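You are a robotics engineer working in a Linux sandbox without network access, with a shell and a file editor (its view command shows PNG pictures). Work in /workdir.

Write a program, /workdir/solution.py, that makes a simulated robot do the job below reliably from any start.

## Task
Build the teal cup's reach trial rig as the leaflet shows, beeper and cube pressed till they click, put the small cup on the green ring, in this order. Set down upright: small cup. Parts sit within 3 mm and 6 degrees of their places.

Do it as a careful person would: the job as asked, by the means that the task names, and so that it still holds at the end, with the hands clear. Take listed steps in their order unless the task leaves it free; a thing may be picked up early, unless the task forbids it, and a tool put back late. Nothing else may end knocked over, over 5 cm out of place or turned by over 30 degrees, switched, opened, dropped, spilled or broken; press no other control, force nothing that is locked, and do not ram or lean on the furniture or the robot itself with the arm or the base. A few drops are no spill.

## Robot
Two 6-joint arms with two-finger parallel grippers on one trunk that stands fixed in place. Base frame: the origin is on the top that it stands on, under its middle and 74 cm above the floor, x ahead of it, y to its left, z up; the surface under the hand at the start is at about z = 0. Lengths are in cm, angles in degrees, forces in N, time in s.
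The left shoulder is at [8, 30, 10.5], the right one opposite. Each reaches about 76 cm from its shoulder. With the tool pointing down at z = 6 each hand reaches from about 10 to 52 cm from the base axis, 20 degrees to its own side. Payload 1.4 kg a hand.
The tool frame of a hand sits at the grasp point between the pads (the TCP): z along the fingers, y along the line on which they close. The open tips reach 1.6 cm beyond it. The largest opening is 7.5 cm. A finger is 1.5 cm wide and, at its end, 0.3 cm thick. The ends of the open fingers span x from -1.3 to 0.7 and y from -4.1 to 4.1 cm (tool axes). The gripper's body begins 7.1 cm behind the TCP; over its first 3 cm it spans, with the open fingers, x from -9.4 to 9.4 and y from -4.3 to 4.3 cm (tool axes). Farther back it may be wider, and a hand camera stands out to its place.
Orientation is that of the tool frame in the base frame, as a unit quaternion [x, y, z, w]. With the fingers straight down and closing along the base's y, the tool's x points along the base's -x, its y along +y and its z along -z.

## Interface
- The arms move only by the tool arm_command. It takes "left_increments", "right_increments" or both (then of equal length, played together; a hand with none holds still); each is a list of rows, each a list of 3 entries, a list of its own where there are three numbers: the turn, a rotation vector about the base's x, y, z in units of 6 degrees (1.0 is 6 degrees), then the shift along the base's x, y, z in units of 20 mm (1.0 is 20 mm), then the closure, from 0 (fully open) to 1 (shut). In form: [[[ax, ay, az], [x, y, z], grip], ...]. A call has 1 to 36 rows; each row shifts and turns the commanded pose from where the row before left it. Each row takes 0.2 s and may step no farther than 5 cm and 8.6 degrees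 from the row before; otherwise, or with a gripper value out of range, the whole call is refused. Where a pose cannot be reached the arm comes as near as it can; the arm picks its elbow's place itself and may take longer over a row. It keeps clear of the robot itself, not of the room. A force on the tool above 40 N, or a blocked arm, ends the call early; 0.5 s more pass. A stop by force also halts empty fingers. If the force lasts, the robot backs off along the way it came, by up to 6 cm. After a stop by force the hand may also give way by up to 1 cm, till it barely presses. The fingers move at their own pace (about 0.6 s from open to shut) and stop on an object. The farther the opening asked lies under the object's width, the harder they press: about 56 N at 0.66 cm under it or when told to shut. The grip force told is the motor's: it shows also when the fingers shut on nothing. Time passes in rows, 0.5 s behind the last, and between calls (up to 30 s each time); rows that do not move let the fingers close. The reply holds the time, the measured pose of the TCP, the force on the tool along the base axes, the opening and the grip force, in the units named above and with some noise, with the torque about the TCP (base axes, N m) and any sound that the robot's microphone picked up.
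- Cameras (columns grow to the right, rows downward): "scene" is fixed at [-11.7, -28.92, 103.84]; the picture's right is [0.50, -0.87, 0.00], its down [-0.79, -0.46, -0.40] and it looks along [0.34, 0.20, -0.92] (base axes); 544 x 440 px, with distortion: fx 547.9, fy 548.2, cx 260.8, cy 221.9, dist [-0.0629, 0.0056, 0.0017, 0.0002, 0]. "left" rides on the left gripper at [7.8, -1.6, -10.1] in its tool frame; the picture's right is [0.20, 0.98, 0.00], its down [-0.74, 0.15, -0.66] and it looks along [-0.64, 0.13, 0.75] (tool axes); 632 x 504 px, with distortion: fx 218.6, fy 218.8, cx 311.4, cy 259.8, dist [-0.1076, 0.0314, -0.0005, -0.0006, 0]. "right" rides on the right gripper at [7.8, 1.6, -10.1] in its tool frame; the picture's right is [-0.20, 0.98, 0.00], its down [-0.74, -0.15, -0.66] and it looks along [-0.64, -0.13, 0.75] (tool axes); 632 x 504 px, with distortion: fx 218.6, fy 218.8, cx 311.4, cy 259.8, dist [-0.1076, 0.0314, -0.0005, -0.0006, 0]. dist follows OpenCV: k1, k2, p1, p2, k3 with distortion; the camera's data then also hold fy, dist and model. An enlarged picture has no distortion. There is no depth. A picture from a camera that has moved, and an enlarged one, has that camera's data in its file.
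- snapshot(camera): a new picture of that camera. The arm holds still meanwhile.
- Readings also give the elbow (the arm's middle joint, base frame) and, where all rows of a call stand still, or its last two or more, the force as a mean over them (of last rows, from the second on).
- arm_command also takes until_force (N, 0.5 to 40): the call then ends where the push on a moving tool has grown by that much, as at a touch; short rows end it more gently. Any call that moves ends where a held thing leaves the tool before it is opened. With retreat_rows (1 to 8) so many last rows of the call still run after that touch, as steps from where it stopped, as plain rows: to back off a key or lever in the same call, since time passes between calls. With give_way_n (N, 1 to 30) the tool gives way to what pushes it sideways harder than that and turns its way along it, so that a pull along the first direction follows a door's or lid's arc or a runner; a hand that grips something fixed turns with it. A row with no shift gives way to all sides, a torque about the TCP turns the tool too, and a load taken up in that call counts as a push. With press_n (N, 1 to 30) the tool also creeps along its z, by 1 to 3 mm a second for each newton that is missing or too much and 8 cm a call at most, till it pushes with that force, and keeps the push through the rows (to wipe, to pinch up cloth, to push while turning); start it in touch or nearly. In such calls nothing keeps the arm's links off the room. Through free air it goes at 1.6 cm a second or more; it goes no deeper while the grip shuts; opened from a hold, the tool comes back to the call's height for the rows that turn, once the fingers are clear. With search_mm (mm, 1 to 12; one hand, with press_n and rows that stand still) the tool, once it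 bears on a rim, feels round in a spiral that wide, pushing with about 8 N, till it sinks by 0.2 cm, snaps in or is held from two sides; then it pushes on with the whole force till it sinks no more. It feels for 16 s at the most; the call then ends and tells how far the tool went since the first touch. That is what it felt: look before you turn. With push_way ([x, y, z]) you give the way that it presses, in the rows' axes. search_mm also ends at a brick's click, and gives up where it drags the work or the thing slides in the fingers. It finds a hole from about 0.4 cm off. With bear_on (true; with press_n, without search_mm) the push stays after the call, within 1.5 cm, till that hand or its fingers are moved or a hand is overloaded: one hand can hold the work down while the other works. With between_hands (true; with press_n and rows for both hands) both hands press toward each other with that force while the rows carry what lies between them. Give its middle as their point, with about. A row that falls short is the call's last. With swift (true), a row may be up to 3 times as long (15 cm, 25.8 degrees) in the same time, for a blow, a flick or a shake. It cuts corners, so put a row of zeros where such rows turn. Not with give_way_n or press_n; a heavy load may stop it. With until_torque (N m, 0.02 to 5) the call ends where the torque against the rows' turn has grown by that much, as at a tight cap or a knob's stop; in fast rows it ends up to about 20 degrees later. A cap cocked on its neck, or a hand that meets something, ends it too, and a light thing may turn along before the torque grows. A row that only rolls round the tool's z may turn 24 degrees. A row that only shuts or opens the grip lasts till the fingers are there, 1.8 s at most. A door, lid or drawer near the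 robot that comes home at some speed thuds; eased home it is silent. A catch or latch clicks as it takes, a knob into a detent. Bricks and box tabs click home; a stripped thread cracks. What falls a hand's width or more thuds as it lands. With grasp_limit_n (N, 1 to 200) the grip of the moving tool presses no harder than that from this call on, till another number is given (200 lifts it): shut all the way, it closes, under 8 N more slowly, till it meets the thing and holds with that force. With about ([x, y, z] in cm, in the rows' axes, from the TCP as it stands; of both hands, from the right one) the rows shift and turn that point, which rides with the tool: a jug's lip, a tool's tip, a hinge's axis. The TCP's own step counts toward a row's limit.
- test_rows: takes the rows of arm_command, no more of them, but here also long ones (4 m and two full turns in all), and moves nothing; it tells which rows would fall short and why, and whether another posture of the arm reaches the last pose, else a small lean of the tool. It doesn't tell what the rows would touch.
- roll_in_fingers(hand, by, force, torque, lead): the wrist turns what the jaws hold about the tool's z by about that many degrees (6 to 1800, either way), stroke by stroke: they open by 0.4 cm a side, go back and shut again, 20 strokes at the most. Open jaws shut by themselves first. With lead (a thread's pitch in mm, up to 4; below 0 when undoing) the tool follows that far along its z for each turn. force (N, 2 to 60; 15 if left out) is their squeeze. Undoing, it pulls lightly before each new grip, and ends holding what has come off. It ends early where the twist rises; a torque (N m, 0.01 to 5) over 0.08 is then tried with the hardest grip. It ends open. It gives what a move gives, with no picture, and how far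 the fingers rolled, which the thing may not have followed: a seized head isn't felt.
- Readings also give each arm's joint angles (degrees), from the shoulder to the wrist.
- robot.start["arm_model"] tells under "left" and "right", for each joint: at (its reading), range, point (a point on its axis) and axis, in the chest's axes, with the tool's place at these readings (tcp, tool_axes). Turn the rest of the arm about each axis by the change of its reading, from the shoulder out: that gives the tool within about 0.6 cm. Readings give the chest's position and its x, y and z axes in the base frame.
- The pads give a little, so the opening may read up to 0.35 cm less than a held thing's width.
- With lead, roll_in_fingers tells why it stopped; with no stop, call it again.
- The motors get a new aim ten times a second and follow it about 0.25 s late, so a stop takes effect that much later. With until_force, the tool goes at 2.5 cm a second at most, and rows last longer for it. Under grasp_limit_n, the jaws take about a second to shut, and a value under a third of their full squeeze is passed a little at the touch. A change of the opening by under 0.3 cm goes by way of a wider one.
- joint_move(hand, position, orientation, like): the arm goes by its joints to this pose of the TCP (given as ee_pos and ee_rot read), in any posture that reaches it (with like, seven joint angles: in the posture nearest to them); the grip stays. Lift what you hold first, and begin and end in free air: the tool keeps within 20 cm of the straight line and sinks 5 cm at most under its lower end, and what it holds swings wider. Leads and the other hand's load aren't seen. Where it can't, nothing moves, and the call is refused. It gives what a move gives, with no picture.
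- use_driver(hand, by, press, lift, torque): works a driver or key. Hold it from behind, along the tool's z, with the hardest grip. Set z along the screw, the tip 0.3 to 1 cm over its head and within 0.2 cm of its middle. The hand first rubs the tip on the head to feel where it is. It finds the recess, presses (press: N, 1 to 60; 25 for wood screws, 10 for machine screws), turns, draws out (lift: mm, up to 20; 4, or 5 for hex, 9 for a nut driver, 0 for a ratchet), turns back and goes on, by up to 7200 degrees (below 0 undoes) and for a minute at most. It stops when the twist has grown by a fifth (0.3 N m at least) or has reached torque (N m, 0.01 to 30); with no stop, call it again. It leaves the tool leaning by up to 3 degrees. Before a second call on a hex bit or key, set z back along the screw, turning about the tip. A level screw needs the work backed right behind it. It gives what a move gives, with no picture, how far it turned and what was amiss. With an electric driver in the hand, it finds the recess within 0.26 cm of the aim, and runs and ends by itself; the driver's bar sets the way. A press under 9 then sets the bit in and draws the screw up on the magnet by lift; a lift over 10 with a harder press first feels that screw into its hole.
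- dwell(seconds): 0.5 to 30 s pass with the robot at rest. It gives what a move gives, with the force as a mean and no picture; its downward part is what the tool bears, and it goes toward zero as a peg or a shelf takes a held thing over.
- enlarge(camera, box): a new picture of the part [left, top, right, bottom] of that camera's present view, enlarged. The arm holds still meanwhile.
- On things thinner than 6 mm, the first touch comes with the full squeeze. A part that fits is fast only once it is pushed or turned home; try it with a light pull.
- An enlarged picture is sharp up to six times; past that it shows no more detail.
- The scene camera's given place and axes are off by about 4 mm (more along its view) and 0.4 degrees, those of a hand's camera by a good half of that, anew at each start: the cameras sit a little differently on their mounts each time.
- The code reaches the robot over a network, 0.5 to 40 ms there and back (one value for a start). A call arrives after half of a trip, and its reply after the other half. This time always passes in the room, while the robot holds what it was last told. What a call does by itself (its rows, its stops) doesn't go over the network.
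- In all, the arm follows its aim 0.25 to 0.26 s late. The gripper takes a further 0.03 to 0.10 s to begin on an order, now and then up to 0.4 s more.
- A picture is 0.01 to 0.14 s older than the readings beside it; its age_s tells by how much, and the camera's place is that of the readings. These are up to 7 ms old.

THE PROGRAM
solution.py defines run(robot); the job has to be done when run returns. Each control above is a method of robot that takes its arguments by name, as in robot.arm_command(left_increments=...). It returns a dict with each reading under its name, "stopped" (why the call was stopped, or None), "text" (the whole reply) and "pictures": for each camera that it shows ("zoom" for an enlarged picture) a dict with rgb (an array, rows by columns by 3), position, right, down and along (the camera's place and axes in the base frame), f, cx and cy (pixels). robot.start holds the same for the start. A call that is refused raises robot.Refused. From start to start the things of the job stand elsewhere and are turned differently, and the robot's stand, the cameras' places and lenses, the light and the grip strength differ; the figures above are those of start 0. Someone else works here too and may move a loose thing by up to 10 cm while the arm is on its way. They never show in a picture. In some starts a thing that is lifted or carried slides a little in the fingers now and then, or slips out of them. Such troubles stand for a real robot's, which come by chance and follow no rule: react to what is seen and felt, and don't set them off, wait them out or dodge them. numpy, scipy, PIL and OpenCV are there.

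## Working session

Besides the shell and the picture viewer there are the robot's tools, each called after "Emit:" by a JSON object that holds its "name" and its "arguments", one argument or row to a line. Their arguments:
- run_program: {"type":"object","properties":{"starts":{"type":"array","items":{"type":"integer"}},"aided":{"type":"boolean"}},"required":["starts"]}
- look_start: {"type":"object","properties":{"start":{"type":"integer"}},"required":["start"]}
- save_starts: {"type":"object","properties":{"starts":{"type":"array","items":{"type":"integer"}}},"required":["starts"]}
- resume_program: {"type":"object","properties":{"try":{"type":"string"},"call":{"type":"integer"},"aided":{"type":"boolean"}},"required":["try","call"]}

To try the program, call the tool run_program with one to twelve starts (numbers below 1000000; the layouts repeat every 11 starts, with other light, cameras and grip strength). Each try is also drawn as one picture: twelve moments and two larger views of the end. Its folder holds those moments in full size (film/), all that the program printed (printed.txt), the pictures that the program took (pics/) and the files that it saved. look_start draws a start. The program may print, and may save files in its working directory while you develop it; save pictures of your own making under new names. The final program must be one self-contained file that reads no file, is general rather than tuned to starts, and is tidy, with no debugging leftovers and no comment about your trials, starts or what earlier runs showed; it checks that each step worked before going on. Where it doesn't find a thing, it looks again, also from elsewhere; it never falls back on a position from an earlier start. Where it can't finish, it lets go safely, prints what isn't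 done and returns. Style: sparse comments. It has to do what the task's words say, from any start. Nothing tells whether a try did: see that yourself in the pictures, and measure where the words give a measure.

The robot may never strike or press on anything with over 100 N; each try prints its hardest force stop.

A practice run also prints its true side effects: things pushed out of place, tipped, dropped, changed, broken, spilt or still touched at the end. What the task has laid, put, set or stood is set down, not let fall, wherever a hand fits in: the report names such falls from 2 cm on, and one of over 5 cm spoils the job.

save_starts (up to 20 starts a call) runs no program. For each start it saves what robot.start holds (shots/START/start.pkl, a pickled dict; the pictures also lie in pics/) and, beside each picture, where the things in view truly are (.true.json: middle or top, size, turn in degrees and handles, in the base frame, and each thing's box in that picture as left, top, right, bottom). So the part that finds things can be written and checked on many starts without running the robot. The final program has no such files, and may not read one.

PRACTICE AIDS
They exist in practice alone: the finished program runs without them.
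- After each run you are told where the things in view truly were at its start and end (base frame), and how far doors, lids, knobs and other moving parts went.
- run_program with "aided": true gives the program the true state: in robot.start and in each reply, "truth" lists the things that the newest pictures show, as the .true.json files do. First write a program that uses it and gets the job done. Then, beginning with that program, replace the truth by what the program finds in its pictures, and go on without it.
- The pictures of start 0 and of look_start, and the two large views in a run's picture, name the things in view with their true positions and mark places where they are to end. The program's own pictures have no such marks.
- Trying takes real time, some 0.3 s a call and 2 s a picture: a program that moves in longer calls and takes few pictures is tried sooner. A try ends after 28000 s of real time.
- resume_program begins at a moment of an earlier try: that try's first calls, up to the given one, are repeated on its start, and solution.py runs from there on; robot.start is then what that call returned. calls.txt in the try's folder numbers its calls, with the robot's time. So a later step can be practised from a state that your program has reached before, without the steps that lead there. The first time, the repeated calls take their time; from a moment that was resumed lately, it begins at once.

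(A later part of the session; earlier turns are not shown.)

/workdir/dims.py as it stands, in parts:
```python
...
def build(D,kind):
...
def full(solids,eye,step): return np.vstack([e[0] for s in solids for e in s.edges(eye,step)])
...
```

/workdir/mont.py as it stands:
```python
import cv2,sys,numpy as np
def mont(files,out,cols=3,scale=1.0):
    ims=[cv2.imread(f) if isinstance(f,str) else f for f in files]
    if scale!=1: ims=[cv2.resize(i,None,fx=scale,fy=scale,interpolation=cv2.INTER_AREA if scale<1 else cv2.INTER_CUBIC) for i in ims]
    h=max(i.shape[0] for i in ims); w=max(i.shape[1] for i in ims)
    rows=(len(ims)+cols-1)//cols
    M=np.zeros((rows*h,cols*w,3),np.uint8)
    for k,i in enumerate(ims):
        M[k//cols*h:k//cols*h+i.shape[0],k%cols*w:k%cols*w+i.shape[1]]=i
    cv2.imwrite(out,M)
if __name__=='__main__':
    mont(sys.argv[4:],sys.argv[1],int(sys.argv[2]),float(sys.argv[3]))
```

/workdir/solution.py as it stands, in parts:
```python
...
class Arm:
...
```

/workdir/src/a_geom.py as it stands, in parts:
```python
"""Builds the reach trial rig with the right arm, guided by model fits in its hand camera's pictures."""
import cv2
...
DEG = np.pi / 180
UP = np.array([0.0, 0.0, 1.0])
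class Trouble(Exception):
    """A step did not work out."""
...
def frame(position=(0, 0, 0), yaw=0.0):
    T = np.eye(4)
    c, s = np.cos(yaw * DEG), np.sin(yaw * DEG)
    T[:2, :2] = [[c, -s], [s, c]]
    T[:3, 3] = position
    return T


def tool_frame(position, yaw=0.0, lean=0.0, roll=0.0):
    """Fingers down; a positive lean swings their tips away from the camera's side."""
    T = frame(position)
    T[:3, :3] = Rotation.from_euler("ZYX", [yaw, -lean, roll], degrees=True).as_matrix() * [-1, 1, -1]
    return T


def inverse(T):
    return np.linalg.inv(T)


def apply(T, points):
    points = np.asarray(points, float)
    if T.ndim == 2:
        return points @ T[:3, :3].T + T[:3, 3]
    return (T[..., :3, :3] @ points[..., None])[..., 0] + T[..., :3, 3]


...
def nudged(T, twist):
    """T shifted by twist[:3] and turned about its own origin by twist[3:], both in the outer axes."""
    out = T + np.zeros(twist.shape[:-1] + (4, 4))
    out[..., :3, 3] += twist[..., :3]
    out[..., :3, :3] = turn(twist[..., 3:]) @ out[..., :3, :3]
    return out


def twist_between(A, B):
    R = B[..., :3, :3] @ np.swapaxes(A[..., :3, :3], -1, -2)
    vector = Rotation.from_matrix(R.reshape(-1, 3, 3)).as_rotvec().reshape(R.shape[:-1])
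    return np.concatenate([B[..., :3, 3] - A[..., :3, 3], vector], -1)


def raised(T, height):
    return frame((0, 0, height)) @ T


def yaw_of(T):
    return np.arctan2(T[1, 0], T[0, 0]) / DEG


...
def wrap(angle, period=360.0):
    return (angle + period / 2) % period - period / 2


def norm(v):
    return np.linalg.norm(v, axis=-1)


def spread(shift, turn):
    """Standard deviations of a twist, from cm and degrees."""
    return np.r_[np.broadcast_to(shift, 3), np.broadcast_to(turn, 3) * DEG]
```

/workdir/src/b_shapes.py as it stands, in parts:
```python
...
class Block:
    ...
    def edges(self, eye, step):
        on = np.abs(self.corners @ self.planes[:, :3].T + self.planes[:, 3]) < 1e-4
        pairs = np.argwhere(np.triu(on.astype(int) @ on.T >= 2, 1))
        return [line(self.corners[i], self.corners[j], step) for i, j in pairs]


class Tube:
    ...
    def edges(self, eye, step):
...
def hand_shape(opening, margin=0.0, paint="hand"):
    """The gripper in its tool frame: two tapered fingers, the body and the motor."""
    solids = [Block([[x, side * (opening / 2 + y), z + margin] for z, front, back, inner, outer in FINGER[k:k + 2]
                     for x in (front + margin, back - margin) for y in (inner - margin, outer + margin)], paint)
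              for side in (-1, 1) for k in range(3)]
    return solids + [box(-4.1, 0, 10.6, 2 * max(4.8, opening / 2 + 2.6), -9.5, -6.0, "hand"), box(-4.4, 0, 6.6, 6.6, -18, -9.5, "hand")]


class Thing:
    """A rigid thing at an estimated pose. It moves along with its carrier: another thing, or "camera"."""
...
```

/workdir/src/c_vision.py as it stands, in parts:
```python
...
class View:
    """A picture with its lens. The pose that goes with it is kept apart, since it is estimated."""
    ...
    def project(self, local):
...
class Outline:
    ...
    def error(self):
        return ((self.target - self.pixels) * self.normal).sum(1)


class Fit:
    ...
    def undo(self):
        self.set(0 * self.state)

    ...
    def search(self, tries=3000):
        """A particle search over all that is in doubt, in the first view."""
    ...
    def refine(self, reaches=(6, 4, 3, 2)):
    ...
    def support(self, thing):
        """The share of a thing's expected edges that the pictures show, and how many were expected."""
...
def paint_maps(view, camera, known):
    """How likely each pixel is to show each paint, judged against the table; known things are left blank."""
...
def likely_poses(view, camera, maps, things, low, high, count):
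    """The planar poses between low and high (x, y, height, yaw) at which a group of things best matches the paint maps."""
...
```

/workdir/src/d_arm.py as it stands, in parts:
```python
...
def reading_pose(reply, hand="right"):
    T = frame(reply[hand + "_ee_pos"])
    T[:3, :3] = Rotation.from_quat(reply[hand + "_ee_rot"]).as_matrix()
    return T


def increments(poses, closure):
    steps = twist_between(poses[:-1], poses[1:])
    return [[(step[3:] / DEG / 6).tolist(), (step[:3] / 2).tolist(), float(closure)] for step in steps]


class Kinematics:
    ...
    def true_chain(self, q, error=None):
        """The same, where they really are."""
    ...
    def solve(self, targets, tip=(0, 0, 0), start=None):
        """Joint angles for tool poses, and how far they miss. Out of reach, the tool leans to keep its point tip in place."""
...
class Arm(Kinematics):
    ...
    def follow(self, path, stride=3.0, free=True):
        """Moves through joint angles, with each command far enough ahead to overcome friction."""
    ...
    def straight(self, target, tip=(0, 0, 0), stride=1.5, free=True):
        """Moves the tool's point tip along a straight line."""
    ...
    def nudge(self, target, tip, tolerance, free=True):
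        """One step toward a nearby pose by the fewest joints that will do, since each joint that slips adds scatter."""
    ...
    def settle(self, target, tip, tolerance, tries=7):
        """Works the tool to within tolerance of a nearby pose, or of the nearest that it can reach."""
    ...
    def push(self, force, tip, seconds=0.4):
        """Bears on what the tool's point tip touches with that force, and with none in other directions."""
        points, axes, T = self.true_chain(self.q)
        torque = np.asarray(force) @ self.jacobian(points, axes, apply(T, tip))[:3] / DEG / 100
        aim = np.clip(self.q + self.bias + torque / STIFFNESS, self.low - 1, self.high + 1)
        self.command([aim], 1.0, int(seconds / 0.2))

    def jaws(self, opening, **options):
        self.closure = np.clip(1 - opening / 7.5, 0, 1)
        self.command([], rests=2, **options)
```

```bash
cd /workdir && cat > src/e_world.py <<'EOF'


# ---------------------------------------------------------------- what is where

ANCHORS = {"base": slice(22, 25), "board": slice(25, 28)}
PLANAR = [0, 1, 5]
WORK_AREA = np.array([[7.0, -75.0], [41.0, 28.0]])
ENOUGH = dict(base=0.5, board=0.0, beeper=0.4, post=0.35, screen=0.4, rail=0.4, cube=0.35, cup=0.25)


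def planar(shift, yaw):
    return spread([shift, shift, 0], [0, 0, yaw])


class World:
    """The things on the table and the arm's errors, kept up to date by a Kalman filter on fits to hand camera pictures."""

    def __init__(self, robot, arm):
        self.robot, self.arm = robot, arm
        self.things, self.held, self.grip = {}, None, None
        self.covariance = np.diag(np.r_[ERROR_SIGMA, np.full(6, 1e-4)] ** 2)
        self.last_q, self.views = arm.q, [View(robot.start["pictures"]["right"])]
        self.eye = inverse(reading_pose(robot.start)) @ self.views[0].told

    @property
    def camera(self):
        return self.arm.now @ self.eye

    def calibrate(self, views):
        """Finds where the camera really sits on the hand, from the fingers in its pictures."""
        tool, solids = tool_frame((0, 0, 50)), hand_shape(self.arm.opening, paint="dark")
        fingers = Thing("fingers", tool, solids[:2] + solids[3:5] + solids[6:])
        fit = Fit(views, tool @ self.eye, [fingers], [fingers], {"camera": np.diag(spread(0.2, 0.2))}, {}).search().refine()
        if fit.support(fingers)[0] > 0.3:
            self.eye = inverse(tool) @ fit.camera

    def take(self, thing):
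        thing.carrier, self.held, self.grip = "camera", thing, inverse(self.arm.now) @ thing.pose

    def leave(self, carrier=None):
        self.carry()
        self.held.carrier, self.held = carrier, None

    def carry(self):
        if self.held:
            self.held.pose = self.arm.now @ self.grip

    def put(self, thing, pose):
        for rider in self.things.values():
            if rider.carrier is thing:
                rider.pose = pose @ inverse(thing.pose) @ rider.pose
        thing.pose = pose

    def unsettle(self, name, shift, yaw):
        self.covariance[ANCHORS[name], ANCHORS[name]] += np.diag(planar(shift, yaw)[PLANAR] ** 2)

    def ground(self, place):
        for name, top in (("board", BOARD_TOP), ("base", PLATE_TOP)):
            under = self.things.get(name)
            if under and (np.abs(apply(inverse(under.pose), place)[:2]) < under.high[:2]).all():
                return top
        return 0.0

    def snapshot(self):
        kept = 0.97 * np.exp(-norm(self.arm.q - self.last_q) / 30)
        self.arm.error[REST] *= kept
        self.covariance[REST] *= kept
        self.covariance[:, REST] *= kept
        self.covariance[REST, REST] += np.diag((1 - kept ** 2) * ERROR_SIGMA[REST] ** 2)
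        self.last_q, self.views = self.arm.q, [View(self.robot.snapshot(camera="right")["pictures"]["right"])]

    def enlarge(self, points):
        """Adds an enlarged picture of these points to the latest snapshot."""
        view = self.views[0]
        pixels = np.clip(view.project(apply(inverse(self.camera), points)), 0, view.size)
        low, high = pixels.min(0), pixels.max(0)
        size = view.size * np.clip(((high - low + 24) / view.size).max(), 0.2, 0.7)
        corner = np.clip((low + high - size) / 2, 0, view.size - size)
        reply = self.robot.enlarge(camera="right", box=[int(v) for v in (*corner, *(corner + size))])
        self.views.append(View(reply["pictures"]["zoom"]))

    def hand(self):
        return Thing("hand", self.arm.now, hand_shape(self.arm.opening, 0.08), "camera")

    def fit(self, used, own):
        """A fit to the latest pictures, ready to be run, with the filter's doubts as its shared errors."""
        self.carry()
        root = np.linalg.cholesky(self.covariance + 1e-12 * np.eye(28))
        probes = self.arm.pose(np.tile(self.arm.q, (22, 1)), self.arm.error + 1e-4 * np.eye(22)) @ self.eye
        shared = {"camera": twist_between(self.camera, probes).T / 1e-4 @ root[:22]}
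        shared.update({self.things[name]: np.eye(6)[:, PLANAR] @ root[rows] for name, rows in ANCHORS.items() if name in self.things})
        fit = Fit(self.views, self.camera, [*self.things.values(), self.hand()], used, shared, own)
        fit.root = root
        return fit

    def accept(self, fit):
        self.arm.error = self.arm.error + fit.root[:22] @ fit.state[:28]
        self.arm.error[REST] += twist_between(self.arm.now, fit.camera @ inverse(self.eye))
        self.covariance = fit.root @ np.linalg.inv(fit.information)[:28, :28] @ fit.root.T
        if self.held:
            self.grip = inverse(self.arm.now) @ self.held.pose

    @staticmethod
    def shows(fit, thing):
        share, count = fit.support(thing)
        return count > 8 and share >= ENOUGH[thing.kind]

    def check(self, needed, own, helpers=(), search=True):
        """Refits things near where they should be. Returns those that the pictures don't bear out; then nothing is changed."""
        fit = self.fit([*needed, *helpers], own)
        fit = fit.search().refine() if search else fit.refine((8, 5, 3, 2))
        missing = [thing for thing in needed if not self.shows(fit, thing)]
        if missing:
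            fit.undo()
        else:
            self.accept(fit)
        return missing

    def seek(self, thing, group=None):
        """Searches the whole snapshot for a thing standing upright, or for the group of things that stand on it."""
        group = group or [thing]
        kept = {t: t.pose for t in self.things.values()}, self.covariance.copy()
        others = [t for t in self.things.values() if t not in group and t.carrier is not thing and t.kind not in ANCHORS]
        maps = paint_maps(self.views[0], self.camera, others + [self.hand()])
        at_origin = [Thing(t.name, inverse(thing.pose) @ t.pose) for t in group]
        bounds = np.c_[WORK_AREA, [0, 0 if thing.kind in ANCHORS else BOARD_TOP], [-180, 180]]
        if thing.kind in ANCHORS:
            self.unsettle(thing.name, 0.8, 3.0)
            own = {t: planar(0.1, 0.5) for t in group if t is not thing}
        else:
            own = {thing: planar(0.8, 6.0)}
        results = []
        for pose, _ in likely_poses(self.views[0], self.camera, maps, at_origin, *bounds, 5):
            pose[2, 3] = 0 if thing.kind in ANCHORS else self.ground(pose[:3, 3])
            self.put(thing, pose)
            fit = self.fit(group + [thing], own).search().refine()
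            if sum(self.shows(fit, t) for t in group) > len(group) / 2:
                results.append((np.mean([fit.support(t)[0] for t in group]), fit, fit.state))
            for t, old in kept[0].items():
                t.pose = old
            if results and results[-1][0] > 0.65:
                break
        if not results:
            self.covariance = kept[1]
            return False
        _, fit, state = max(results, key=lambda result: result[0])
        fit.set(state)
        self.accept(fit)
        return True
EOF
cat > src/f_plan.py <<'EOF'


# ---------------------------------------------------------------- keeping clear

ROUND = ("beeper", "cup")
# Middle and half sizes of what is not surveyed: the robot's own feet and mast, the table, and its far side.
FIXTURES = [((0, 0, 0), (5.5, 5.5, 3)), ((0, 0, 0), (2, 2, 90)), ((6, -30, 0), (4.5, 4.5, 12)), ((6, 30, 0), (6, 6, 40)),
            ((0, 0, -5), (200, 200, 5)), ((60, 0, 0), (19, 200, 8)), ((65, 0, 0), (20, 200, 27))]


def hand_balls(opening):
    """The gripper and its camera as balls in the tool frame: x, y, z, radius."""
    balls = [(x, y, -9.0, 2.2) for x in (-7.2, -4.2, -1.0) for y in (-4, 0, 4)]
    balls += [(-4.4, 0, -13, 3.6), (-4.4, 0, -17, 3.6), (7.8, 1.6, -10.8, 2.2), (4.5, 1, -13, 2.0), (1, 0.5, -14, 2.0)]
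    for z in (1.35, 0.4, -0.8, -2.2, -3.7, -5.3):
        front, back, inner, outer = (np.interp(-z, -FINGER[:, 0], FINGER[:, k]) for k in range(1, 5))
        radius = max(0.25, (outer - inner) / 2)
        balls += [(x, side * (opening / 2 + inner + radius), z, radius) for side in (-1, 1)
                  for x in np.linspace(front - radius, back + radius, int((front - back) / 1.6) + 2)]
    return np.array(balls)


def hull_points(thing):
    counts = np.ceil((thing.high - thing.low) / 1.8).astype(int) + 1
    points = np.stack(np.meshgrid(*map(np.linspace, thing.low, thing.high, counts)), -1).reshape(-1, 3)
    points = points[((points == thing.low) | (points == thing.high)).any(1)]
    if thing.kind in ROUND:
        points[:, :2] /= np.maximum(1, norm(points[:, :2]) / thing.high[0])[:, None]
    return points


class Planner:
    def __init__(self, arm, world):
        self.arm, self.world = arm, world

    def boxes(self, without):
        """Obstacles as boxes: frames, half sizes and the rounding of their upright edges."""
        boxes = [(frame(middle), half, 0) for middle, half in FIXTURES]
        for thing in self.world.things.values():
            if thing is not self.world.held and thing is not without:
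                for part in thing.solids if thing.kind in ANCHORS else [thing]:
                    low, high = (thing.low, thing.high) if part is thing else (part.corners.min(0), part.corners.max(0))
                    rounded = thing.kind in ROUND or isinstance(part, Tube)
                    boxes.append((thing.pose @ frame((low + high) / 2), (high - low) / 2, rounded * (high - low)[0] / 2))
        return [np.array(column, np.float32) for column in zip(*boxes)]

    def clearances(self, q, opening, without=None):
        """For a stack of postures, how far the arm and what it holds stay from each obstacle."""
        balls = hand_balls(opening)
        if self.world.held:
            load = apply(self.world.grip, hull_points(self.world.held))
            balls = np.vstack([balls, np.c_[load, np.zeros(len(load))]])
        points, _, T = self.arm.true_chain(q)
        links = np.concatenate([np.linspace(points[:, 2], points[:, 3], 6, axis=1), points[:, 4:5]], 1)
        centres = np.concatenate([apply(T[:, None], balls[:, :3]), links], 1).astype(np.float32)
        radii = np.r_[balls[:, 3], np.full(links.shape[1], 3.8)]
        gaps = []
        for pose, half, rounding in zip(*self.boxes(without)):
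            out = np.abs((centres - pose[:3, 3]) @ pose[:3, :3]) - half
            side = np.hypot(*np.maximum(out[..., :2] + rounding, 0).T).T - rounding + np.minimum(out[..., :2].max(-1) + rounding, 0)
            gap = np.hypot(np.maximum(side, 0), np.maximum(out[..., 2], 0)) + np.minimum(np.maximum(side, out[..., 2]), 0)
            gaps.append((gap - radii).min(1))
        return np.transpose(gaps)

    def rate(self, poses, opening, tip=(0, 0, 0), without=None):
        """Postures for tool poses, and a cost for falling short, nearing a joint's limit or crowding something."""
        q, miss = self.arm.solve(poses, tip)
        margin = np.minimum(q - self.arm.low, self.arm.high - q)
        gaps = self.clearances(q.reshape(-1, 6), opening, without).reshape(miss.shape + (-1,))
        crowding = (np.maximum(1.3 - gaps, 0) ** 2).sum(-1) + 20 * np.maximum(0.15 - gaps, 0).max(-1)
        return q, 3 * miss + (np.maximum(1 - margin / 8, 0) ** 2).sum(-1) + crowding

    def route(self, goal, opening):
        """Joint angles that lead to goal clear of everything: straight there if possible, else by one or two detours."""
        start = self.arm.q
        needed = np.minimum(self.clearances(np.array([start, goal]), opening).min(0), 1.8) - 0.2

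        def shortfall(path):
            ends = np.vstack([start, path])
            samples = np.vstack([np.linspace(a, b, int(np.abs(b - a).max() / 2) + 3) for a, b in zip(ends, ends[1:])])
            return (needed - self.clearances(samples, opening)).max()

        best = shortfall([goal]), [goal]
        if best[0] <= 0:
            return best[1]
        random = np.random.default_rng(4)
        shares = np.sort(random.choice([0, 0, 0.25, 0.5, 0.75, 1, 1], (400, 2)), axis=1)
        poses = self.arm.pose(start + shares[..., None] * (goal - start))
        scale = random.uniform(0.1, 1, (400, 1, 1))
        shifts = (random.normal(size=(400, 1, 6)) + 0.4 * random.normal(size=(400, 2, 6))) * scale * spread([7, 7, 0], [0, 0, 15])
        shifts[..., 2] = np.maximum(random.uniform(8, 27, (400, 1)) - poses[..., 2, 3], 0)
        vias, _ = self.arm.solve(nudged(poses, shifts), start=start + shares[..., None] * (goal - start))
        paths = np.concatenate([vias, np.tile(goal, (400, 1, 1))], 1)
        free = (self.clearances(vias.reshape(-1, 6), opening) >= needed).all(1).reshape(-1, 2).all(1)
        length = norm(np.diff(paths, axis=1, prepend=np.tile(start, (400, 1, 1)))).sum(1)
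        for path in paths[free][np.argsort(length[free])]:
            best = min(best, (shortfall(path), path), key=lambda pair: pair[0])
            if best[0] <= 0:
                break
        if best[0] > 0.7:
            raise Trouble("no clear way was found for the arm")
        return best[1]

    def viewpoints(self, spot):
        """Postures from which the hand camera looks down on a spot, best first and each from another side."""
        poses = np.array([tool_frame((0, 0, height), yaw, lean)
                          for yaw in range(-90, 121, 30) for lean in (-10, 0, 15, 30) for height in (17.5, 21)])
        eyes, rays = apply(poses, self.world.eye[:3, 3]), poses[:, :3, :3] @ np.array([-0.2, 0, 1])
        poses[:, :2, 3] = spot[:2] - (eyes - rays * eyes[:, 2:] / rays[:, 2:])[:, :2]
        q, cost = self.rate(poses, self.arm.opening)
        cost = (cost + norm(q - self.arm.q) / 150 + norm(rays[:, :2]) + 0.5 * np.abs(poses[:, 0, 1])).reshape(8, -1)
        q = q.reshape(8, -1, 6)[np.arange(8), cost.argmin(1)]
        return [q[k] for k in np.argsort(cost.min(1)) if cost[k].min() < 8]
EOF
cat > src/g_job.py <<'EOF'


# ---------------------------------------------------------------- the job

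class Part:
    """How to handle a kind of part.

    The pads hold it grip_height above its underside, across width, at one of leans (the first is liked best).
    It looks the same after a turn by period. It meets its seat entry above its place, and is pressed home with force.
    """

    def __init__(self, grip_height, width, leans, period, lift, entry, force, clicks=False, squeeze=200):
        self.__dict__.update(locals())


PARTS = dict(
    beeper=Part(2.55, 3.92, (0, 10, -10), 15, 2.5, 0.6, 30, clicks=True),
    post=Part(9.4, 2.0, (25, 15, 35, 5, -5), 90, 3.0, 2.2, 10),
    screen=Part(5.0, 0.45, (15, 25, 5, -5, 35), 180, 3.2, 8.8, 5),
    rail=Part(2.05, 2.85, (10, 0, 20, -10, 30), 180, 3.0, 1.03, 12),
    cube=Part(2.3, 3.6, (15, 25, 5, 35, -5), 90, 3.0, 1.2, 30, clicks=True),
    cup=Part(5.6, 6.6, (20, 30, 10, 0, 40, -10), 15, 3.5, 0.38, 3, squeeze=18))
IN_HAND = spread([0.15, 0.05, 0.15], [0.5, 1.5, 0.5])


class Job:
    def __init__(self, robot):
        self.robot, self.arm = robot, Arm(robot)
        self.world = World(robot, self.arm)
        self.planner, self.things = Planner(self.arm, self.world), self.world.things
        self.sockets = {}

    # ---- moving and looking

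    def park_left_arm(self):
        start = reading_pose(self.robot.start, "left")
        shoulder = frame((6, 30, 0))
        poses = [raised(start, 3 * k) for k in range(2)]
        poses += [shoulder @ frame(yaw=5 * k) @ inverse(shoulder) @ poses[-1] for k in range(1, 8)]
        self.robot.arm_command(left_increments=increments(np.array(poses), 0))

    def travel(self, q, opening=None):
        if opening is not None:
            self.arm.closure = 1 - opening / 7.5
        self.arm.follow(self.planner.route(q, max(self.arm.opening, opening or 0)))

    def survey(self):
        """Finds the base, the board with the parts on it, and the cup."""
        world = self.world
        first = world.views[0]
        for rank in range(3):
            for y in (-30, -2, -52, 14):
                self.travel(self.planner.viewpoints(np.array([22, y]))[rank])
                world.snapshot()
                if first:
                    world.calibrate([first, world.views[0]])
                    first = None
                self.recognise()
                if all(name in self.things for name in ("base", "board", "cup")):
                    return
        raise Trouble("not found: " + ", ".join(name for name in ("base", "board", "cup") if name not in self.things))

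    def recognise(self):
        if "base" in self.things:
            self.world.check([self.things["base"]], {})
        for name in ("base", "board", "cup"):
            if name not in self.things:
                thing = Thing(name, frame((0, 0, 0)))
                parts = [Thing(n, frame((*at, BOARD_TOP)), carrier=thing) for n, at in KIT.items()] if name == "board" else []
                self.things.update({t.name: t for t in [thing] + parts})
                if not self.world.seek(thing, [part for part in parts if part.kind != "post"]):
                    for t in [thing] + parts:
                        del self.things[t.name]

    def in_hand_doubt(self, scale):
        """The ways in which the held thing may have shifted between the pads."""
        tool = self.arm.now
        axes, lever = tool[:3, :3], apply(tool, self.world.grip[:3, 3]) - tool[:3, 3]
        return np.block([[axes, np.cross(axes.T, lever).T], [np.zeros((3, 3)), axes]]) * IN_HAND * scale

    def find(self, thing):
        """Looks for a thing that isn't where it was: in the latest picture first, then from other places."""
        if self.world.seek(thing):
            return
        spots = [thing.place.copy()] * 3 + [np.array([22, y]) for y in (-30, -2, -52, 14)]
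        for k, spot in enumerate(spots):
            options = self.planner.viewpoints(spot)
            if options:
                self.travel(options[k % 3 % len(options) if k < 3 else 0])
                self.world.snapshot()
                if self.world.seek(thing):
                    return
        raise Trouble(f"the {thing.name} was not found")

    def see_loose(self, thing, close=True):
        """Measures a part where it stands. False if it had to be looked for elsewhere."""
        world = self.world
        helpers = [t for t in self.things.values() if t is not thing and norm(t.place - thing.place) < 22 and t.kind != "cup"]
        own = {t: planar(0.05, 0.3) for t in helpers if t.kind not in ANCHORS}
        own[thing] = spread([0.3, 0.3, 0.03], [0.3, 0.3, 2.0])
        world.snapshot()
        if world.check([thing], own, helpers):
            self.find(thing)
            return False
        if close:
            world.enlarge(apply(thing.pose, hull_points(thing)))
            own[thing] = spread([0.1, 0.1, 0.03], [0.3, 0.3, 1.0])
            world.check([thing], own, helpers, search=False)
        return True

    def see_seat(self, close=True):
        """Measures the held part against the rig. False if the base had to be looked for elsewhere."""
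        world, base = self.world, self.things["base"]
        held, mounted = world.held, [t for t in self.things.values() if t.carrier is base]
        own = {t: self.play(t) for t in mounted}
        world.snapshot()
        missing = world.check([base, held], {**own, held: self.in_hand_doubt(1)}, mounted)
        if held in missing:
            missing = world.check([base, held], {**own, held: self.in_hand_doubt(4)}, mounted)
        if held in missing:
            raise Trouble(f"the {held.name} is not seen in the hand")
        if missing:
            self.find(base)
            return False
        if close:
            foot = hull_points(held)
            foot = foot[foot[:, 2] < 2.5]
            world.enlarge(np.vstack([apply(held.pose, foot), apply(raised(held.pose, -2), foot)]))
            world.check([base, held], {**own, held: self.in_hand_doubt(0.5)}, mounted, search=False)
        return True

    @staticmethod
    def play(thing):
        return spread(0.03, [0.6, 0.6, 1.0]) if thing.kind == "post" else spread([0.1, 0.1, 0.05], 0.5)

    # ---- where the parts belong

    def seat(self, thing):
        base = self.things["base"].pose
        if thing.kind in ("beeper", "cup"):
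            return base @ frame((*(BEEPER_SEAT if thing.kind == "beeper" else CUP_SEAT), PLATE_TOP))
        if thing.kind == "post":
            return base @ frame((self.sockets[thing.name] * POST_X, POST_Y, PLATE_TOP))
        if thing.kind == "cube":
            return self.things["rail"].pose @ frame((0, 0, 1.8))
        left, right = (apply(self.things[name].pose, POST_LENGTH * UP) for name in sorted(self.sockets, key=self.sockets.get))
        return frame((left + right) / 2 - PARTS[thing.kind].entry * UP, np.arctan2(*(right - left)[1::-1]) / DEG)

    # ---- picking up

    def choose_grasp(self, thing):
        """The tool's pose in the part's frame that suits both where it stands and where it goes."""
        part, seat = PARTS[thing.kind], self.seat(thing)
        grasps = np.array([[tool_frame((0, 0, part.grip_height), yaw, lean) @ frame((0.2, 0, 0))
                            for yaw in range(0, 360, part.period)] for lean in part.leans])
        opening, top = min(7.5, part.width + 2), self.clear_height(thing)
        q, there = self.planner.rate(thing.pose @ grasps, opening)
        there += 0.3 * self.planner.rate(raised(thing.pose, max(top, part.lift)) @ grasps, opening)[1]
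        seated, here = self.planner.rate(seat @ grasps, opening - 0.6, without=thing)
        here += self.planner.rate(raised(seat, part.entry + 0.3) @ grasps, part.width, without=thing)[1]
        cost = there[:, :, None] + here[:, None, :] + np.abs(q[:, :, None, 5] - seated[:, None, :, 5]) / 300
        cost += (np.abs(q[..., 5]) / 300 + 0.15 * np.arange(len(part.leans))[:, None])[..., None]
        lean, yaw, _ = np.unravel_index(cost.argmin(), cost.shape)
        return grasps[lean, yaw]

    @staticmethod
    def clear_height(thing):
        """How far above its grasp the fingertips are well over a part."""
        return thing.high[2] - PARTS[thing.kind].grip_height + 1.7 + 1.8

    def pick(self, thing):
        arm, world, part = self.arm, self.world, PARTS[thing.kind]
        tolerance = spread([0.1, 0.1, 0.12], [0.8, 0.8, 1.0])
        for _ in range(5):
            grasp, above = self.choose_grasp(thing), self.clear_height(thing)
            self.travel(arm.solve(raised(thing.pose @ grasp, above))[0], min(7.5, part.width + 2.2))
            if not self.see_loose(thing):
                continue
            upright = frame(thing.place, yaw_of(thing.pose))
            arm.straight(raised(upright @ grasp, above - 1.4))
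            arm.settle(raised(upright @ grasp, above - 1.4), (0, 0, 0), 2 * tolerance, 3)
            arm.straight(upright @ grasp)
            world.snapshot()
            if world.check([thing], {thing: planar(0.15, 1.0)}, [self.things["board"]]):
                arm.straight(raised(arm.now, above))
                continue
            arm.settle(frame(thing.place, yaw_of(thing.pose)) @ grasp, (0, 0, 0), tolerance, 4)
            world.take(thing)
            arm.jaws(0, grasp_limit_n=part.squeeze)
            if abs(arm.opening - part.width) < 0.45:
                world.grip[1, 3] = 0
                arm.straight(raised(arm.now, part.lift), stride=1.0)
                return
            arm.jaws(min(7.5, part.width + 2.2))
            world.leave()
            arm.straight(raised(arm.now, above))
        raise Trouble(f"the {thing.name} could not be picked up")

    # ---- putting in place

    def choose_turn(self, thing):
        """Which of the part's like turns on its seat suits the arm best."""
        part, tip = PARTS[thing.kind], self.world.grip[:3, 3]
        turns = np.array([frame(yaw=yaw) for yaw in range(0, 360, part.period)])
        poses = self.seat(thing) @ turns @ inverse(self.world.grip)
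        held, self.world.held = self.world.held, None
        q, cost = self.planner.rate(poses, min(7.5, part.width + 1.4), tip, without=thing)
        cost += self.planner.rate(raised(poses, part.entry + 0.3), part.width, tip, without=thing)[1]
        self.world.held = held
        return turns[(cost + np.abs(q[:, 5] - self.arm.q[5]) / 300).argmin()]

    def height(self, thing):
        self.world.carry()
        return thing.place[2] - self.seat(thing)[2, 3]

    def place(self, thing):
        arm, world, part = self.arm, self.world, PARTS[thing.kind]
        slim = thing.kind in ("screen", "rail")
        tolerance = spread([0.045, 0.045, 0.12], [0.7, 0.7, 0.35 if slim else 20 if thing.kind in ROUND else 1.0])

        def target(height):
            return raised(self.seat(thing), height) @ twist @ inverse(world.grip)

        for attempt in range(8):
            if attempt == 0 or moved:
                twist = self.choose_turn(thing)
                self.travel(arm.solve(target(part.entry + 1.6), world.grip[:3, 3])[0])
                moved = not self.see_seat()
                if moved:
                    continue
            tip = world.grip[:3, 3]
            arm.straight(target(part.entry + 0.35), tip, stride=1.0)
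            arm.settle(target(part.entry + 0.3), tip, 2 * tolerance, 3)
            moved = not self.see_seat()
            if moved:
                continue
            tip = world.grip[:3, 3]
            arm.settle(target(part.entry + 0.3), tip, tolerance)
            arm.nudge(target(part.entry - 0.35), tip, tolerance * [1, 1, 1, 2, 2, 1], free=False)
            if self.height(thing) > part.entry - 0.2:
                arm.push(-6 * UP, tip)
            if self.height(thing) < part.entry - 0.2:
                break
            arm.straight(target(part.entry + 0.5), tip, stride=1.0)
        else:
            raise Trouble(f"the {thing.name} did not go into its place")
        arm.straight(target(0), tip, stride=0.8, free=False)
        for force in np.linspace(min(part.force, 6), part.force, 4):
            arm.push(-force * UP, tip)
        arm.push(-1 * UP, tip)
        world.leave(self.things["base"])
        arm.jaws(min(7.5, part.width + 1.4))
        arm.straight(raised(arm.now, self.clear_height(thing)), stride=1.0)
        world.unsettle("base", 0.1, 0.5)
        world.snapshot()
        base = self.things["base"]
        mounted = [t for t in self.things.values() if t.carrier is base]
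        world.check([base, thing], {**{t: self.play(t) for t in mounted}, thing: spread(0.15, 1.5)}, mounted)

    def steps(self):
        """The parts in the leaflet's order; the nearer post goes first, into the socket that lies farther from the board."""
        base, board = self.things["base"], self.things["board"]
        posts = sorted(("post 1", "post 2"), key=lambda name: norm(self.things[name].place - base.place))
        far = -np.sign(apply(inverse(base.pose), board.place)[0])
        self.sockets = {posts[0]: far, posts[1]: -far}
        return ["beeper", *posts, "screen", "rail", "cube", "cup"]

    def run(self):
        self.park_left_arm()
        self.survey()
        for name in self.steps():
            self.pick(self.things[name])
            self.place(self.things[name])


def run(robot):
    Job(robot).run()
EOF
cat > debug.py <<'EOF'


# ================= DEBUG (not part of the final program)
import pickle, time, traceback, sys
np.set_printoptions(precision=2, suppress=True, linewidth=200)
LOG = []; STATE = dict(n=0, call=0, truth=None, job=None, pic=0)
def _draw(fit, k):
    v = fit.views[k]; im = v.rgb[:, :, ::-1].astype('u1').copy()
    for o in fit.found:
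        if o.view is v:
            good = (o.quality > 0.3) & (np.abs(o.error()) < 1.2)
            for p, g in zip(o.pixels, good):
                cv2.circle(im, tuple(np.rint(p * 16).astype(int)), 14, (0, 255, 0) if g else (255, 0, 255), -1, cv2.LINE_AA, 4)
    return im
class Spy:
    def __init__(s, r): s.r = r; s.start = r.start; s.Refused = r.Refused
    def __getattr__(s, name):
        f = getattr(s.r, name)
        def g(**kw):
            out = f(**kw); STATE['call'] += 1
            if out.get('truth'): STATE['truth'] = out['truth']
            LOG.append((name, kw, {k: v for k, v in out.items() if k != 'pictures'}))
            extra = [l for l in out.get('text', '').split('\n') if l and not l.startswith(('time', 'left', 'right', 'chest', 'taken'))]
            if extra or out.get('stopped'): print('   !!', STATE['call'], name, out.get('stopped'), extra)
            return out
        return g
def _wrap(cls, name, after, before=None):
    f = getattr(cls, name)
    def g(s, *a, **k):
        pre = before(s, *a, **k) if before else None
        out = f(s, *a, **k); after(s, out, pre, *a, **k); return out
    setattr(cls, name, g)
def _rel(job):
    t = job.world.held
    if not t: return ''
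    job.world.carry(); S = job.seat(t); d = apply(inverse(S), t.place)
    tw = twist_between(S, t.pose)
    return f'rel {d} tilt {t.pose[:2, 2] / DEG} yaw {wrap(yaw_of(t.pose) - yaw_of(S), PARTS[t.kind].period):.1f}' if norm(d[:2]) < 2 else ''
def _cmd(s, out, pre, aims, *a, **k):
    LOG.append(('state', s.aim.copy(), s.q.copy(), s.bias.copy(), pre))
    if VERBOSE: print(f'    [{STATE["call"]}] {sys._getframe(3).f_code.co_name if sys._getframe(2).f_code.co_name=="follow" else sys._getframe(2).f_code.co_name} at {s.now[:3,3]} lead {s.aim - s.q} F {s.force} w {s.opening} {_rel(STATE["job"])}')
_wrap(Arm, 'command', _cmd, lambda s, *a, **k: (s.aim.copy(), s.q.copy()))
def _refine(s, out, pre, *a, **k):
    STATE['n'] += 1
    txt = ' '.join(f'{s.things[k].name}:{s.support(s.things[k])[0]:.2f}/{s.support(s.things[k])[1]:.0f}' for k in s.used)
    tw = twist_between(s.first['camera'], s.camera)
    print(f'  fit{STATE["n"]} [{STATE["call"]}] v{len(s.views)} {txt} dcam {tw[:3]} {tw[3:] / DEG}')
    cv2.imwrite(f'fit{STATE["n"]:03d}.jpg', _draw(s, len(s.views) - 1))
_wrap(Fit, 'refine', _refine)
def _accept(s, out, pre, fit):
    if s.held: print('     grip', s.grip[:3, 3], 'd', twist_between(pre, s.grip) / spread(1, 1), _rel(STATE['job']))
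_wrap(World, 'accept', _accept, lambda s, fit: s.grip)
def _snap(s, out, pre):
    a = s.arm; LOG.append(('world', STATE['call'], dict(q=a.q.copy(), error=a.error.copy(), cov=s.covariance.copy(), eye=s.eye, opening=a.opening, grip=s.grip, held=s.held and s.held.name,
        things={n: (t.pose, getattr(t.carrier, 'name', t.carrier)) for n, t in s.things.items()})))
_wrap(World, 'snapshot', _snap)
def _say(tag):
    def f(s, *a, **k): print(f'== {tag} {a[0].name if a else ""} call {STATE["call"]} t={s.arm.reply["time"]} cpu={time.process_time():.0f}')
    return f
def _placed(s, out, pre, t):
    S = s.seat(t); print('   placed', t.name, apply(inverse(S), t.place), t.pose[:2, 2] / DEG, 'err', s.arm.error[:10])
    if t.name.split()[0] == STOP_AFTER and (t.kind != 'post' or all(s.things[n].carrier is s.things['base'] for n in s.sockets)): raise SystemExit
_wrap(Job, 'pick', lambda *a, **k: None, _say('pick')); _wrap(Job, 'place', _placed, _say('place'))
def _surveyed(s, *a, **k): print({n: (t.place.round(1).tolist(), round(yaw_of(t.pose))) for n, t in s.things.items()})
_wrap(Job, 'survey', _surveyed)
_wrap(Job, 'choose_grasp', lambda s, out, pre, t: print('   grasp yaw', round(np.arctan2(-(t.pose @ out)[0, 1], (t.pose @ out)[1, 1]) / DEG), 'lean', round(np.arcsin(out[2, 0]) / DEG)))
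_wrap(Job, '__init__', lambda s, *a, **k: STATE.update(job=s))
_run = run
def run(robot):
    try: _run(Spy(robot))
    except SystemExit: pass
    except Exception: traceback.print_exc(file=sys.stdout)
    finally: pickle.dump((LOG, {k: v for k, v in robot.start.items() if k != 'pictures'}), open('log.pkl', 'wb'))
EOF
cat > build.sh <<'EOF'
#!/bin/bash
# ./build.sh [debug [STOP_AFTER]]
cd /workdir; cat src/[a-z]_*.py > solution.py
if [ "$1" = debug ]; then printf '\nVERBOSE = True\nSTOP_AFTER = "%s"\n' "$2" >> solution.py; cat debug.py >> solution.py; fi
python3 -m py_compile solution.py && wc -l solution.py
EOF
chmod +x build.sh; sed -i 's/return frame((0, 0, height)) @ T/return frame((0, 0, height)) @ T/' src/a_geom.py; ./build.sh debug beeper
```

```text
1377 solution.py
```

Emit:
{"name": "run_program", "arguments": {
  "starts": [0],
  "aided": true
}}

```text
start 0: the program ran to its end; ended at 57 s after 34 calls; force stops 0; side effects: none; picture: runs/009_start0/film.png
truly, at the start (base frame, cm): trial base middle [25.5, -19.3, 1.8], turned -93.0 degrees; slotted post middle [24.1, 17.8, 6.3], turned -102.0 degrees; slotted post middle [22.8, 11.4, 6.3], turned -102.0 degrees; orange screen middle [28.8, 8.1, 4.6], turned -102.0 degrees; top rail middle [15.8, 11.8, 2.3], turned -102.0 degrees; marker cube middle [21.7, 6.0, 2.6], turned -102.0 degrees; blue beeper middle [20.4, -0.3, 2.0], turned -102.0 degrees; small cup middle [27.1, -42.5, 4.1], turned -129.0 degrees; green ring top [22.8, -23.1, 1.4], turned -93.0 degrees; yellow wooden block middle [33.0, 29.0, 2.0], turned -76.0 degrees; red tomato tub middle [45.9, -42.2, 4.1], turned -41.0 degrees; blue wooden block middle [28.0, 40.0, 2.0], turned -93.0 degrees; trial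 rig leaflet middle [53.0, 16.5, 13.3], turned -90.0 degrees; microphone mute button middle [50.6, -16.0, 4.3], slid to -0.0 (shut 0.0, open 0.2); microphone middle [47.5, -14.4, 2.8], turned -26.0 degrees; red wooden block middle [23.0, 32.0, 2.0], turned -110.0 degrees
truly, at the end (base frame, cm): trial base middle [25.5, -19.3, 1.8], turned -93.0 degrees; slotted post middle [24.1, 17.8, 6.3], turned -102.0 degrees; slotted post middle [22.8, 11.4, 6.3], turned -102.0 degrees; orange screen middle [28.8, 8.1, 4.6], turned -102.0 degrees; top rail middle [15.8, 11.8, 2.3], turned -102.0 degrees; marker cube middle [21.7, 6.0, 2.6], turned -102.0 degrees; blue beeper middle [23.8, -13.2, 2.6], turned -123.0 degrees; small cup middle [27.1, -42.5, 4.1], turned -129.0 degrees; green ring top [22.8, -23.1, 1.4], turned -93.0 degrees; blue wooden block middle [28.0, 40.0, 2.0], turned -93.0 degrees; green wooden block middle [22.0, 50.0, 2.0], turned -59.0 degrees; foam windscreen middle [42.0, -11.7, 3.7], turned -26.0 degrees; yellow corn tub middle [23.0, 62.0, 2.8], turned -60.0 degrees; cereal bowl middle [52.0, 47.0, 3.4], turned -90.0 degrees; microphone middle [47.5, -14.4, 2.8], turned -26.0 degrees; yellow wooden block middle [33.0, 29.0, 2.0], turned -76.0 degrees
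truly, parts that move: microphone mute button slides from 0 (shut) to 2 (open) mm: -0 at the start, -0 to -0 on the way, -0 at the end
 [0.4 0.  0.9] w 3.84 rel [-0.2  -0.07  1.08] tilt [-0.18 -0.14] yaw 0.3
    [21] nudge at [ 23.75 -12.75   4.82] lead [-0.34  0.56 -0.24  0.1  -0.07  0.47] F [-0.3 -0.4 -0.1] w 3.84 rel [-0.05  0.01  1.04] tilt [-0.1  0. ] yaw -0.8
  fit16 [22] v1 base:0.81/228 beeper:0.75/62 dcam [0.02 0.02 0.04] [ 0.02 -0.05  0.09]
     grip [-0.19  0.    2.34] d [ 0.06 -0.01 -0.04  0.02 -0.24  0.  ] rel [-0.02  0.03  1.13] tilt [-0.21 -0.26] yaw -0.7
   !! 23 enlarge None ['4.60 times; it has an f, cx and cy of its own']
  fit17 [23] v2 base:0.66/380 beeper:0.59/233 dcam [-0.    0.02 -0.04] [-0.08 -0.05 -0.01]
     grip [-0.22  0.02  2.36] d [-0.03  0.01  0.02 -0.01  0.48 -0.  ] rel [-0.04  0.04  1.06] tilt [-0.11  0.28] yaw -0.7
    [24] nudge at [ 23.73 -12.76   4.68] lead [-0.12  0.42 -0.26  0.09 -0.01  0.16] F [ 0.   0.1 -0.3] w 3.84 rel [ 0.01 -0.02  0.92] tilt [0.19 0.57] yaw -0.7
    [25] nudge at [ 23.71 -12.75   4.07] lead [-0.2   0.07  0.3  -0.34 -0.07  0.06] F [0.4 0.7 0.7] w 3.84 rel [-0.02 -0.03  0.31] tilt [-0.16  0.24] yaw -0.8
    [26] straight at [ 23.7  -12.75   3.89] lead [-0.38  0.51  0.41 -0.55 -0.37 -0.58] F [0.6 1.2 2.2] w 3.84 rel [-0.03 -0.05  0.13] tilt [0.03 0.  ] yaw -0.3
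   !! 27 arm_command None ['heard: snap']
    [27] push at [ 23.71 -12.71   3.77] lead [-0.16  0.93  0.4  -0.84 -0.63 -0.02] F [-1.79  0.44  4.5 ] w 3.84 rel [-0.07 -0.03  0.01] tilt [-0.11 -0.04] yaw -0.4
    [28] push at [ 23.68 -12.71   3.71] lead [-0.06  2.2   1.63 -2.89 -1.16  0.02] F [-1.6   0.09 13.34] w 3.84 rel [-0.07 -0.07 -0.05] tilt [ 0.01 -0.06] yaw -0.6
    [29] push at [ 23.66 -12.68   3.65] lead [-0.14  3.45  2.77 -4.68 -1.94 -0.  ] F [-2.06  0.44 21.43] w 3.84 rel [-0.1  -0.09 -0.11] tilt [-0.02 -0.04] yaw -0.6
    [30] push at [ 23.55 -12.72   3.49] lead [-0.15  4.6   3.72 -6.48 -2.58 -0.01] F [-0.16 -0.23 27.74] w 3.84 rel [-0.04 -0.21 -0.27] tilt [0.17 0.15] yaw -0.6
    [31] push at [ 23.7  -12.74   3.79] lead [ 0.06  0.6   0.25 -0.48 -0.33  0.16] F [-1.06  0.28  2.85] w 3.84 rel [-0.04 -0.03  0.03] tilt [-0.22  0.01] yaw -0.8
    [32] jaws at [ 23.69 -12.75   3.78] lead [ 0.04  0.61  0.21 -0.47 -0.34  0.16] F [-0.45  0.36  1.13] w 5.32 
    [33] straight at [ 23.69 -12.82   7.02] lead [-0.27 -0.33 -0.89  0.62 -0.11 -0.17] F [ 0.6  1.  -1.7] w 5.32 
  fit18 [34] v1 base:0.89/219 beeper:0.88/60 dcam [-0.02 -0.    0.01] [ 0.07 -0.04 -0.01]
   placed beeper [ 0.02 -0.02  0.07] [-0.16 -0.08] err [ 1.76  0.39  0.69  0.62  3.05 -0.63  0.02 -0.05  0.64  0.65]
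```

```bash
cd /workdir && head -42 runs/009_start0/printed.txt | cut -c1-200; python3 mont.py tmp/m.png 3 0.75 $(ls runs/009_start0/fit*.jpg | sed -n '2p;3p;9p;12p;17p;18p'); sed -i "s/'chest', 'taken'))\]/'chest', 'taken')) and 'times; it has' not in l]/" debug.py; ./build.sh debug none
```

```text
    [2] travel at [ 19.78 -31.59  17.52] lead [-0.28 -0.35  0.18 -0.11 -0.32 -0.15] F [1.  0.3 0.9] w 7.5 
  fit1 [3] v2 fingers:0.50/156 dcam [ 0.11 -0.02  0.17] [ 0.01 -0.04 -0.  ]
  fit2 [3] v1 base:0.85/242 dcam [ 0.86  0.55 -0.41] [-2.52  1.16  0.52]
  fit3 [3] v1 board:0.02/34 cube:0.11/30 beeper:0.00/51 screen:0.00/10 rail:0.06/22 dcam [ 0.2  -0.01 -0.01] [-0.   -0.02 -0.15]
  fit4 [3] v1 board:0.03/28 cube:0.00/26 beeper:0.00/50 screen:0.02/9 rail:0.06/30 dcam [-0.11 -0.13  0.01] [-0.01  0.01  0.02]
  fit5 [3] v1 board:0.08/14 cube:0.00/0 beeper:0.00/0 screen:0.00/0 rail:0.04/32 dcam [-0.1  -0.02  0.01] [-0.02  0.02 -0.09]
  fit6 [3] v1 board:0.17/14 cube:0.00/0 beeper:0.00/0 screen:0.00/0 rail:0.10/20 dcam [ 0.46 -0.38  0.  ] [-0.    0.04  2.26]
  fit7 [3] v1 board:0.01/38 cube:0.23/32 beeper:0.00/51 screen:0.00/10 rail:0.04/21 dcam [-1.18 -0.59  0.07] [-0.02  0.15  0.09]
  fit8 [3] v1 cup:0.60/105 dcam [-0.03  0.13  0.04] [-0.09  0.04  0.13]
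    [4] travel at [20.6  -4.48 17.36] lead [-0.11  0.51 -1.2   0.31  0.23 -0.11] F [ 0.  -1.1 -0.7] w 7.5 
  fit9 [5] v1 base:0.80/215 dcam [-0.01 -1.    0.56] [-0.89 -1.48  0.69]
  fit10 [5] v1 board:0.59/62 cube:0.72/58 beeper:0.95/58 screen:0.85/22 rail:0.86/34 dcam [-0.08  0.07 -0.06] [-0.17 -0.07  0.27]
{'base': ([25.7, -18.6, 0.0], -92), 'cup': ([27.9, -41.8, 0.0], 81), 'board': ([22.6, 10.0, 0.0], -101), 'post 1': ([23.6, 18.4, 0.8], -101), 'post 2': ([22.4, 12.0, 0.8], -101), 'cube': ([21.4, 6.6, 
== pick beeper call 5 t=19.6 cpu=17
   grasp yaw 94 lean 0
    [6] travel at [20.35 -0.19  6.73] lead [ 0.28  0.62 -0.25 -0.19 -0.39 -0.32] F [ 0.4 -0.6  0.3] w 6.09 
  fit11 [7] v1 base:0.75/88 board:0.71/33 post 1:0.00/0 post 2:0.93/11 cube:0.94/47 beeper:0.90/66 screen:0.89/10 rail:0.62/16 dcam [-0.05  0.05  0.06] [-0.3  -0.36 -0.13]
   !! 8 enlarge None ['4.85 times; it has an f, cx and cy of its own']
  fit12 [8] v2 base:0.76/86 board:0.75/79 post 1:0.00/0 post 2:0.92/11 cube:0.81/120 beeper:0.60/301 screen:0.89/10 rail:0.58/17 dcam [-0.07  0.02 -0.06] [-0.05 -0.22  0.06]
    [9] straight at [20.29  0.15  5.52] lead [ 0.37  0.54  0.39 -0.34 -0.3   0.2 ] F [-0.4 -0.3  0.5] w 6.09 
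    [10] nudge at [20.22  0.02  5.33] lead [ 0.35  0.24  0.13 -0.17  0.03 -0.02] F [-0.6  1.6  0.2] w 6.09 
    [11] straight at [20.21  0.11  3.53] lead [ 0.4   0.42  0.68 -0.58  0.39  0.35] F [-0.2 -0.1  0.5] w 6.09 
  fit13 [12] v1 board:0.69/29 beeper:0.82/81 dcam [ 0.01  0.04 -0.01] [-0.01 -0.01 -0.  ]
    [13] nudge at [20.11 -0.2   3.29] lead [ 0.19  0.14  0.09 -0.    0.01 -0.37] F [ 1.1 -0.1  0.3] w 6.09 
    [14] nudge at [20.16 -0.06  3.3 ] lead [ 0.17 -0.43 -0.18 -0.47  0.02 -0.11] F [ 1.  -0.4 -0.1] w 6.09 
    [15] jaws at [20.14 -0.04  3.3 ] lead [ 0.15 -0.44 -0.17 -0.47  0.05 -0.08] F [ 0.28 -0.22 -0.18] w 3.84 
    [16] straight at [20.19 -0.08  5.43] lead [ 0.05 -0.76 -1.    0.72  0.02 -0.21] F [ 0.1 -0.1 -1.7] w 3.84 
== place beeper call 16 t=36.7 cpu=19
    [17] travel at [ 23.79 -12.76   6.1 ] lead [-0.03 -0.56  0.08 -0.14  0.32 -0.05] F [0.8 1.  0.7] w 3.84 rel [-0.03  0.05  2.23] tilt [-0.14 -0.05] yaw 0.3
  fit14 [18] v1 base:0.87/218 beeper:0.75/62 dcam [-0.1   0.12 -0.  ] [-0.05 -0.14  0.15]
     grip [-0.22 -0.    2.38] d [ 0.02 -0.   -0.09  0.03 -0.59  0.  ] rel [-0.15 -0.09  2.33] tilt [-0.35 -0.64] yaw 0.5
   !! 19 enlarge None ['4.60 times; it has an f, cx and cy of its own']
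  fit15 [19] v2 base:0.74/389 beeper:0.60/233 dcam [-0.02  0.04 -0.06] [-0.14 -0.12  0.03]
     grip [-0.25  0.01  2.38] d [-0.03  0.02 -0.    0.04  0.08 -0.01] rel [-0.18 -0.08  2.26] tilt [-0.48 -0.41] yaw 0.5
    [20] straight at [ 23.68 -12.6    4.86] lead [-0.45  0.26  0.28 -0.27 -0.41  0.09] F [0.4 0.  0.9] w 3.84 rel [-0.2  -0.07  1.08] tilt [-0.18 -0.14] yaw 0.3
    [21] nudge at [ 23.75 -12.75   4.82] lead [-0.34  0.56 -0.24  0.1  -0.07  0.47] F [-0.3 -0.4 -0.1] w 3.84 rel [-0.05  0.01  1.04] tilt [-0.1  0. ] yaw -0.8
  fit16 [22] v1 base:0.81/228 beeper:0.75/62 dcam [0.02 0.02 0.04] [ 0.02 -0.05  0.09]
     grip [-0.19  0.    2.34] d [ 0.06 -0.01 -0.04  0.02 -0.24  0.  ] rel [-0.02  0.03  1.13] tilt [-0.21 -0.26] yaw -0.7
   !! 23 enlarge None ['4.60 times; it has an f, cx and cy of its own']
  fit17 [23] v2 base:0.66/380 beeper:0.59/233 dcam [-0.    0.02 -0.04] [-0.08 -0.05 -0.01]
     grip [-0.22  0.02  2.36] d [-0.03  0.01  0.02 -0.01  0.48 -0.  ] rel [-0.04  0.04  1.06] tilt [-0.11  0.28] yaw -0.7
    [24] nudge at [ 23.73 -12.76   4.68] lead [-0.12  0.42 -0.26  0.09 -0.01  0.16] F [ 0.   0.1 -0.3] w 3.84 rel [ 0.01 -0.02  0.92] tilt [0.19 0.57] yaw -0.7
1377 solution.py
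```

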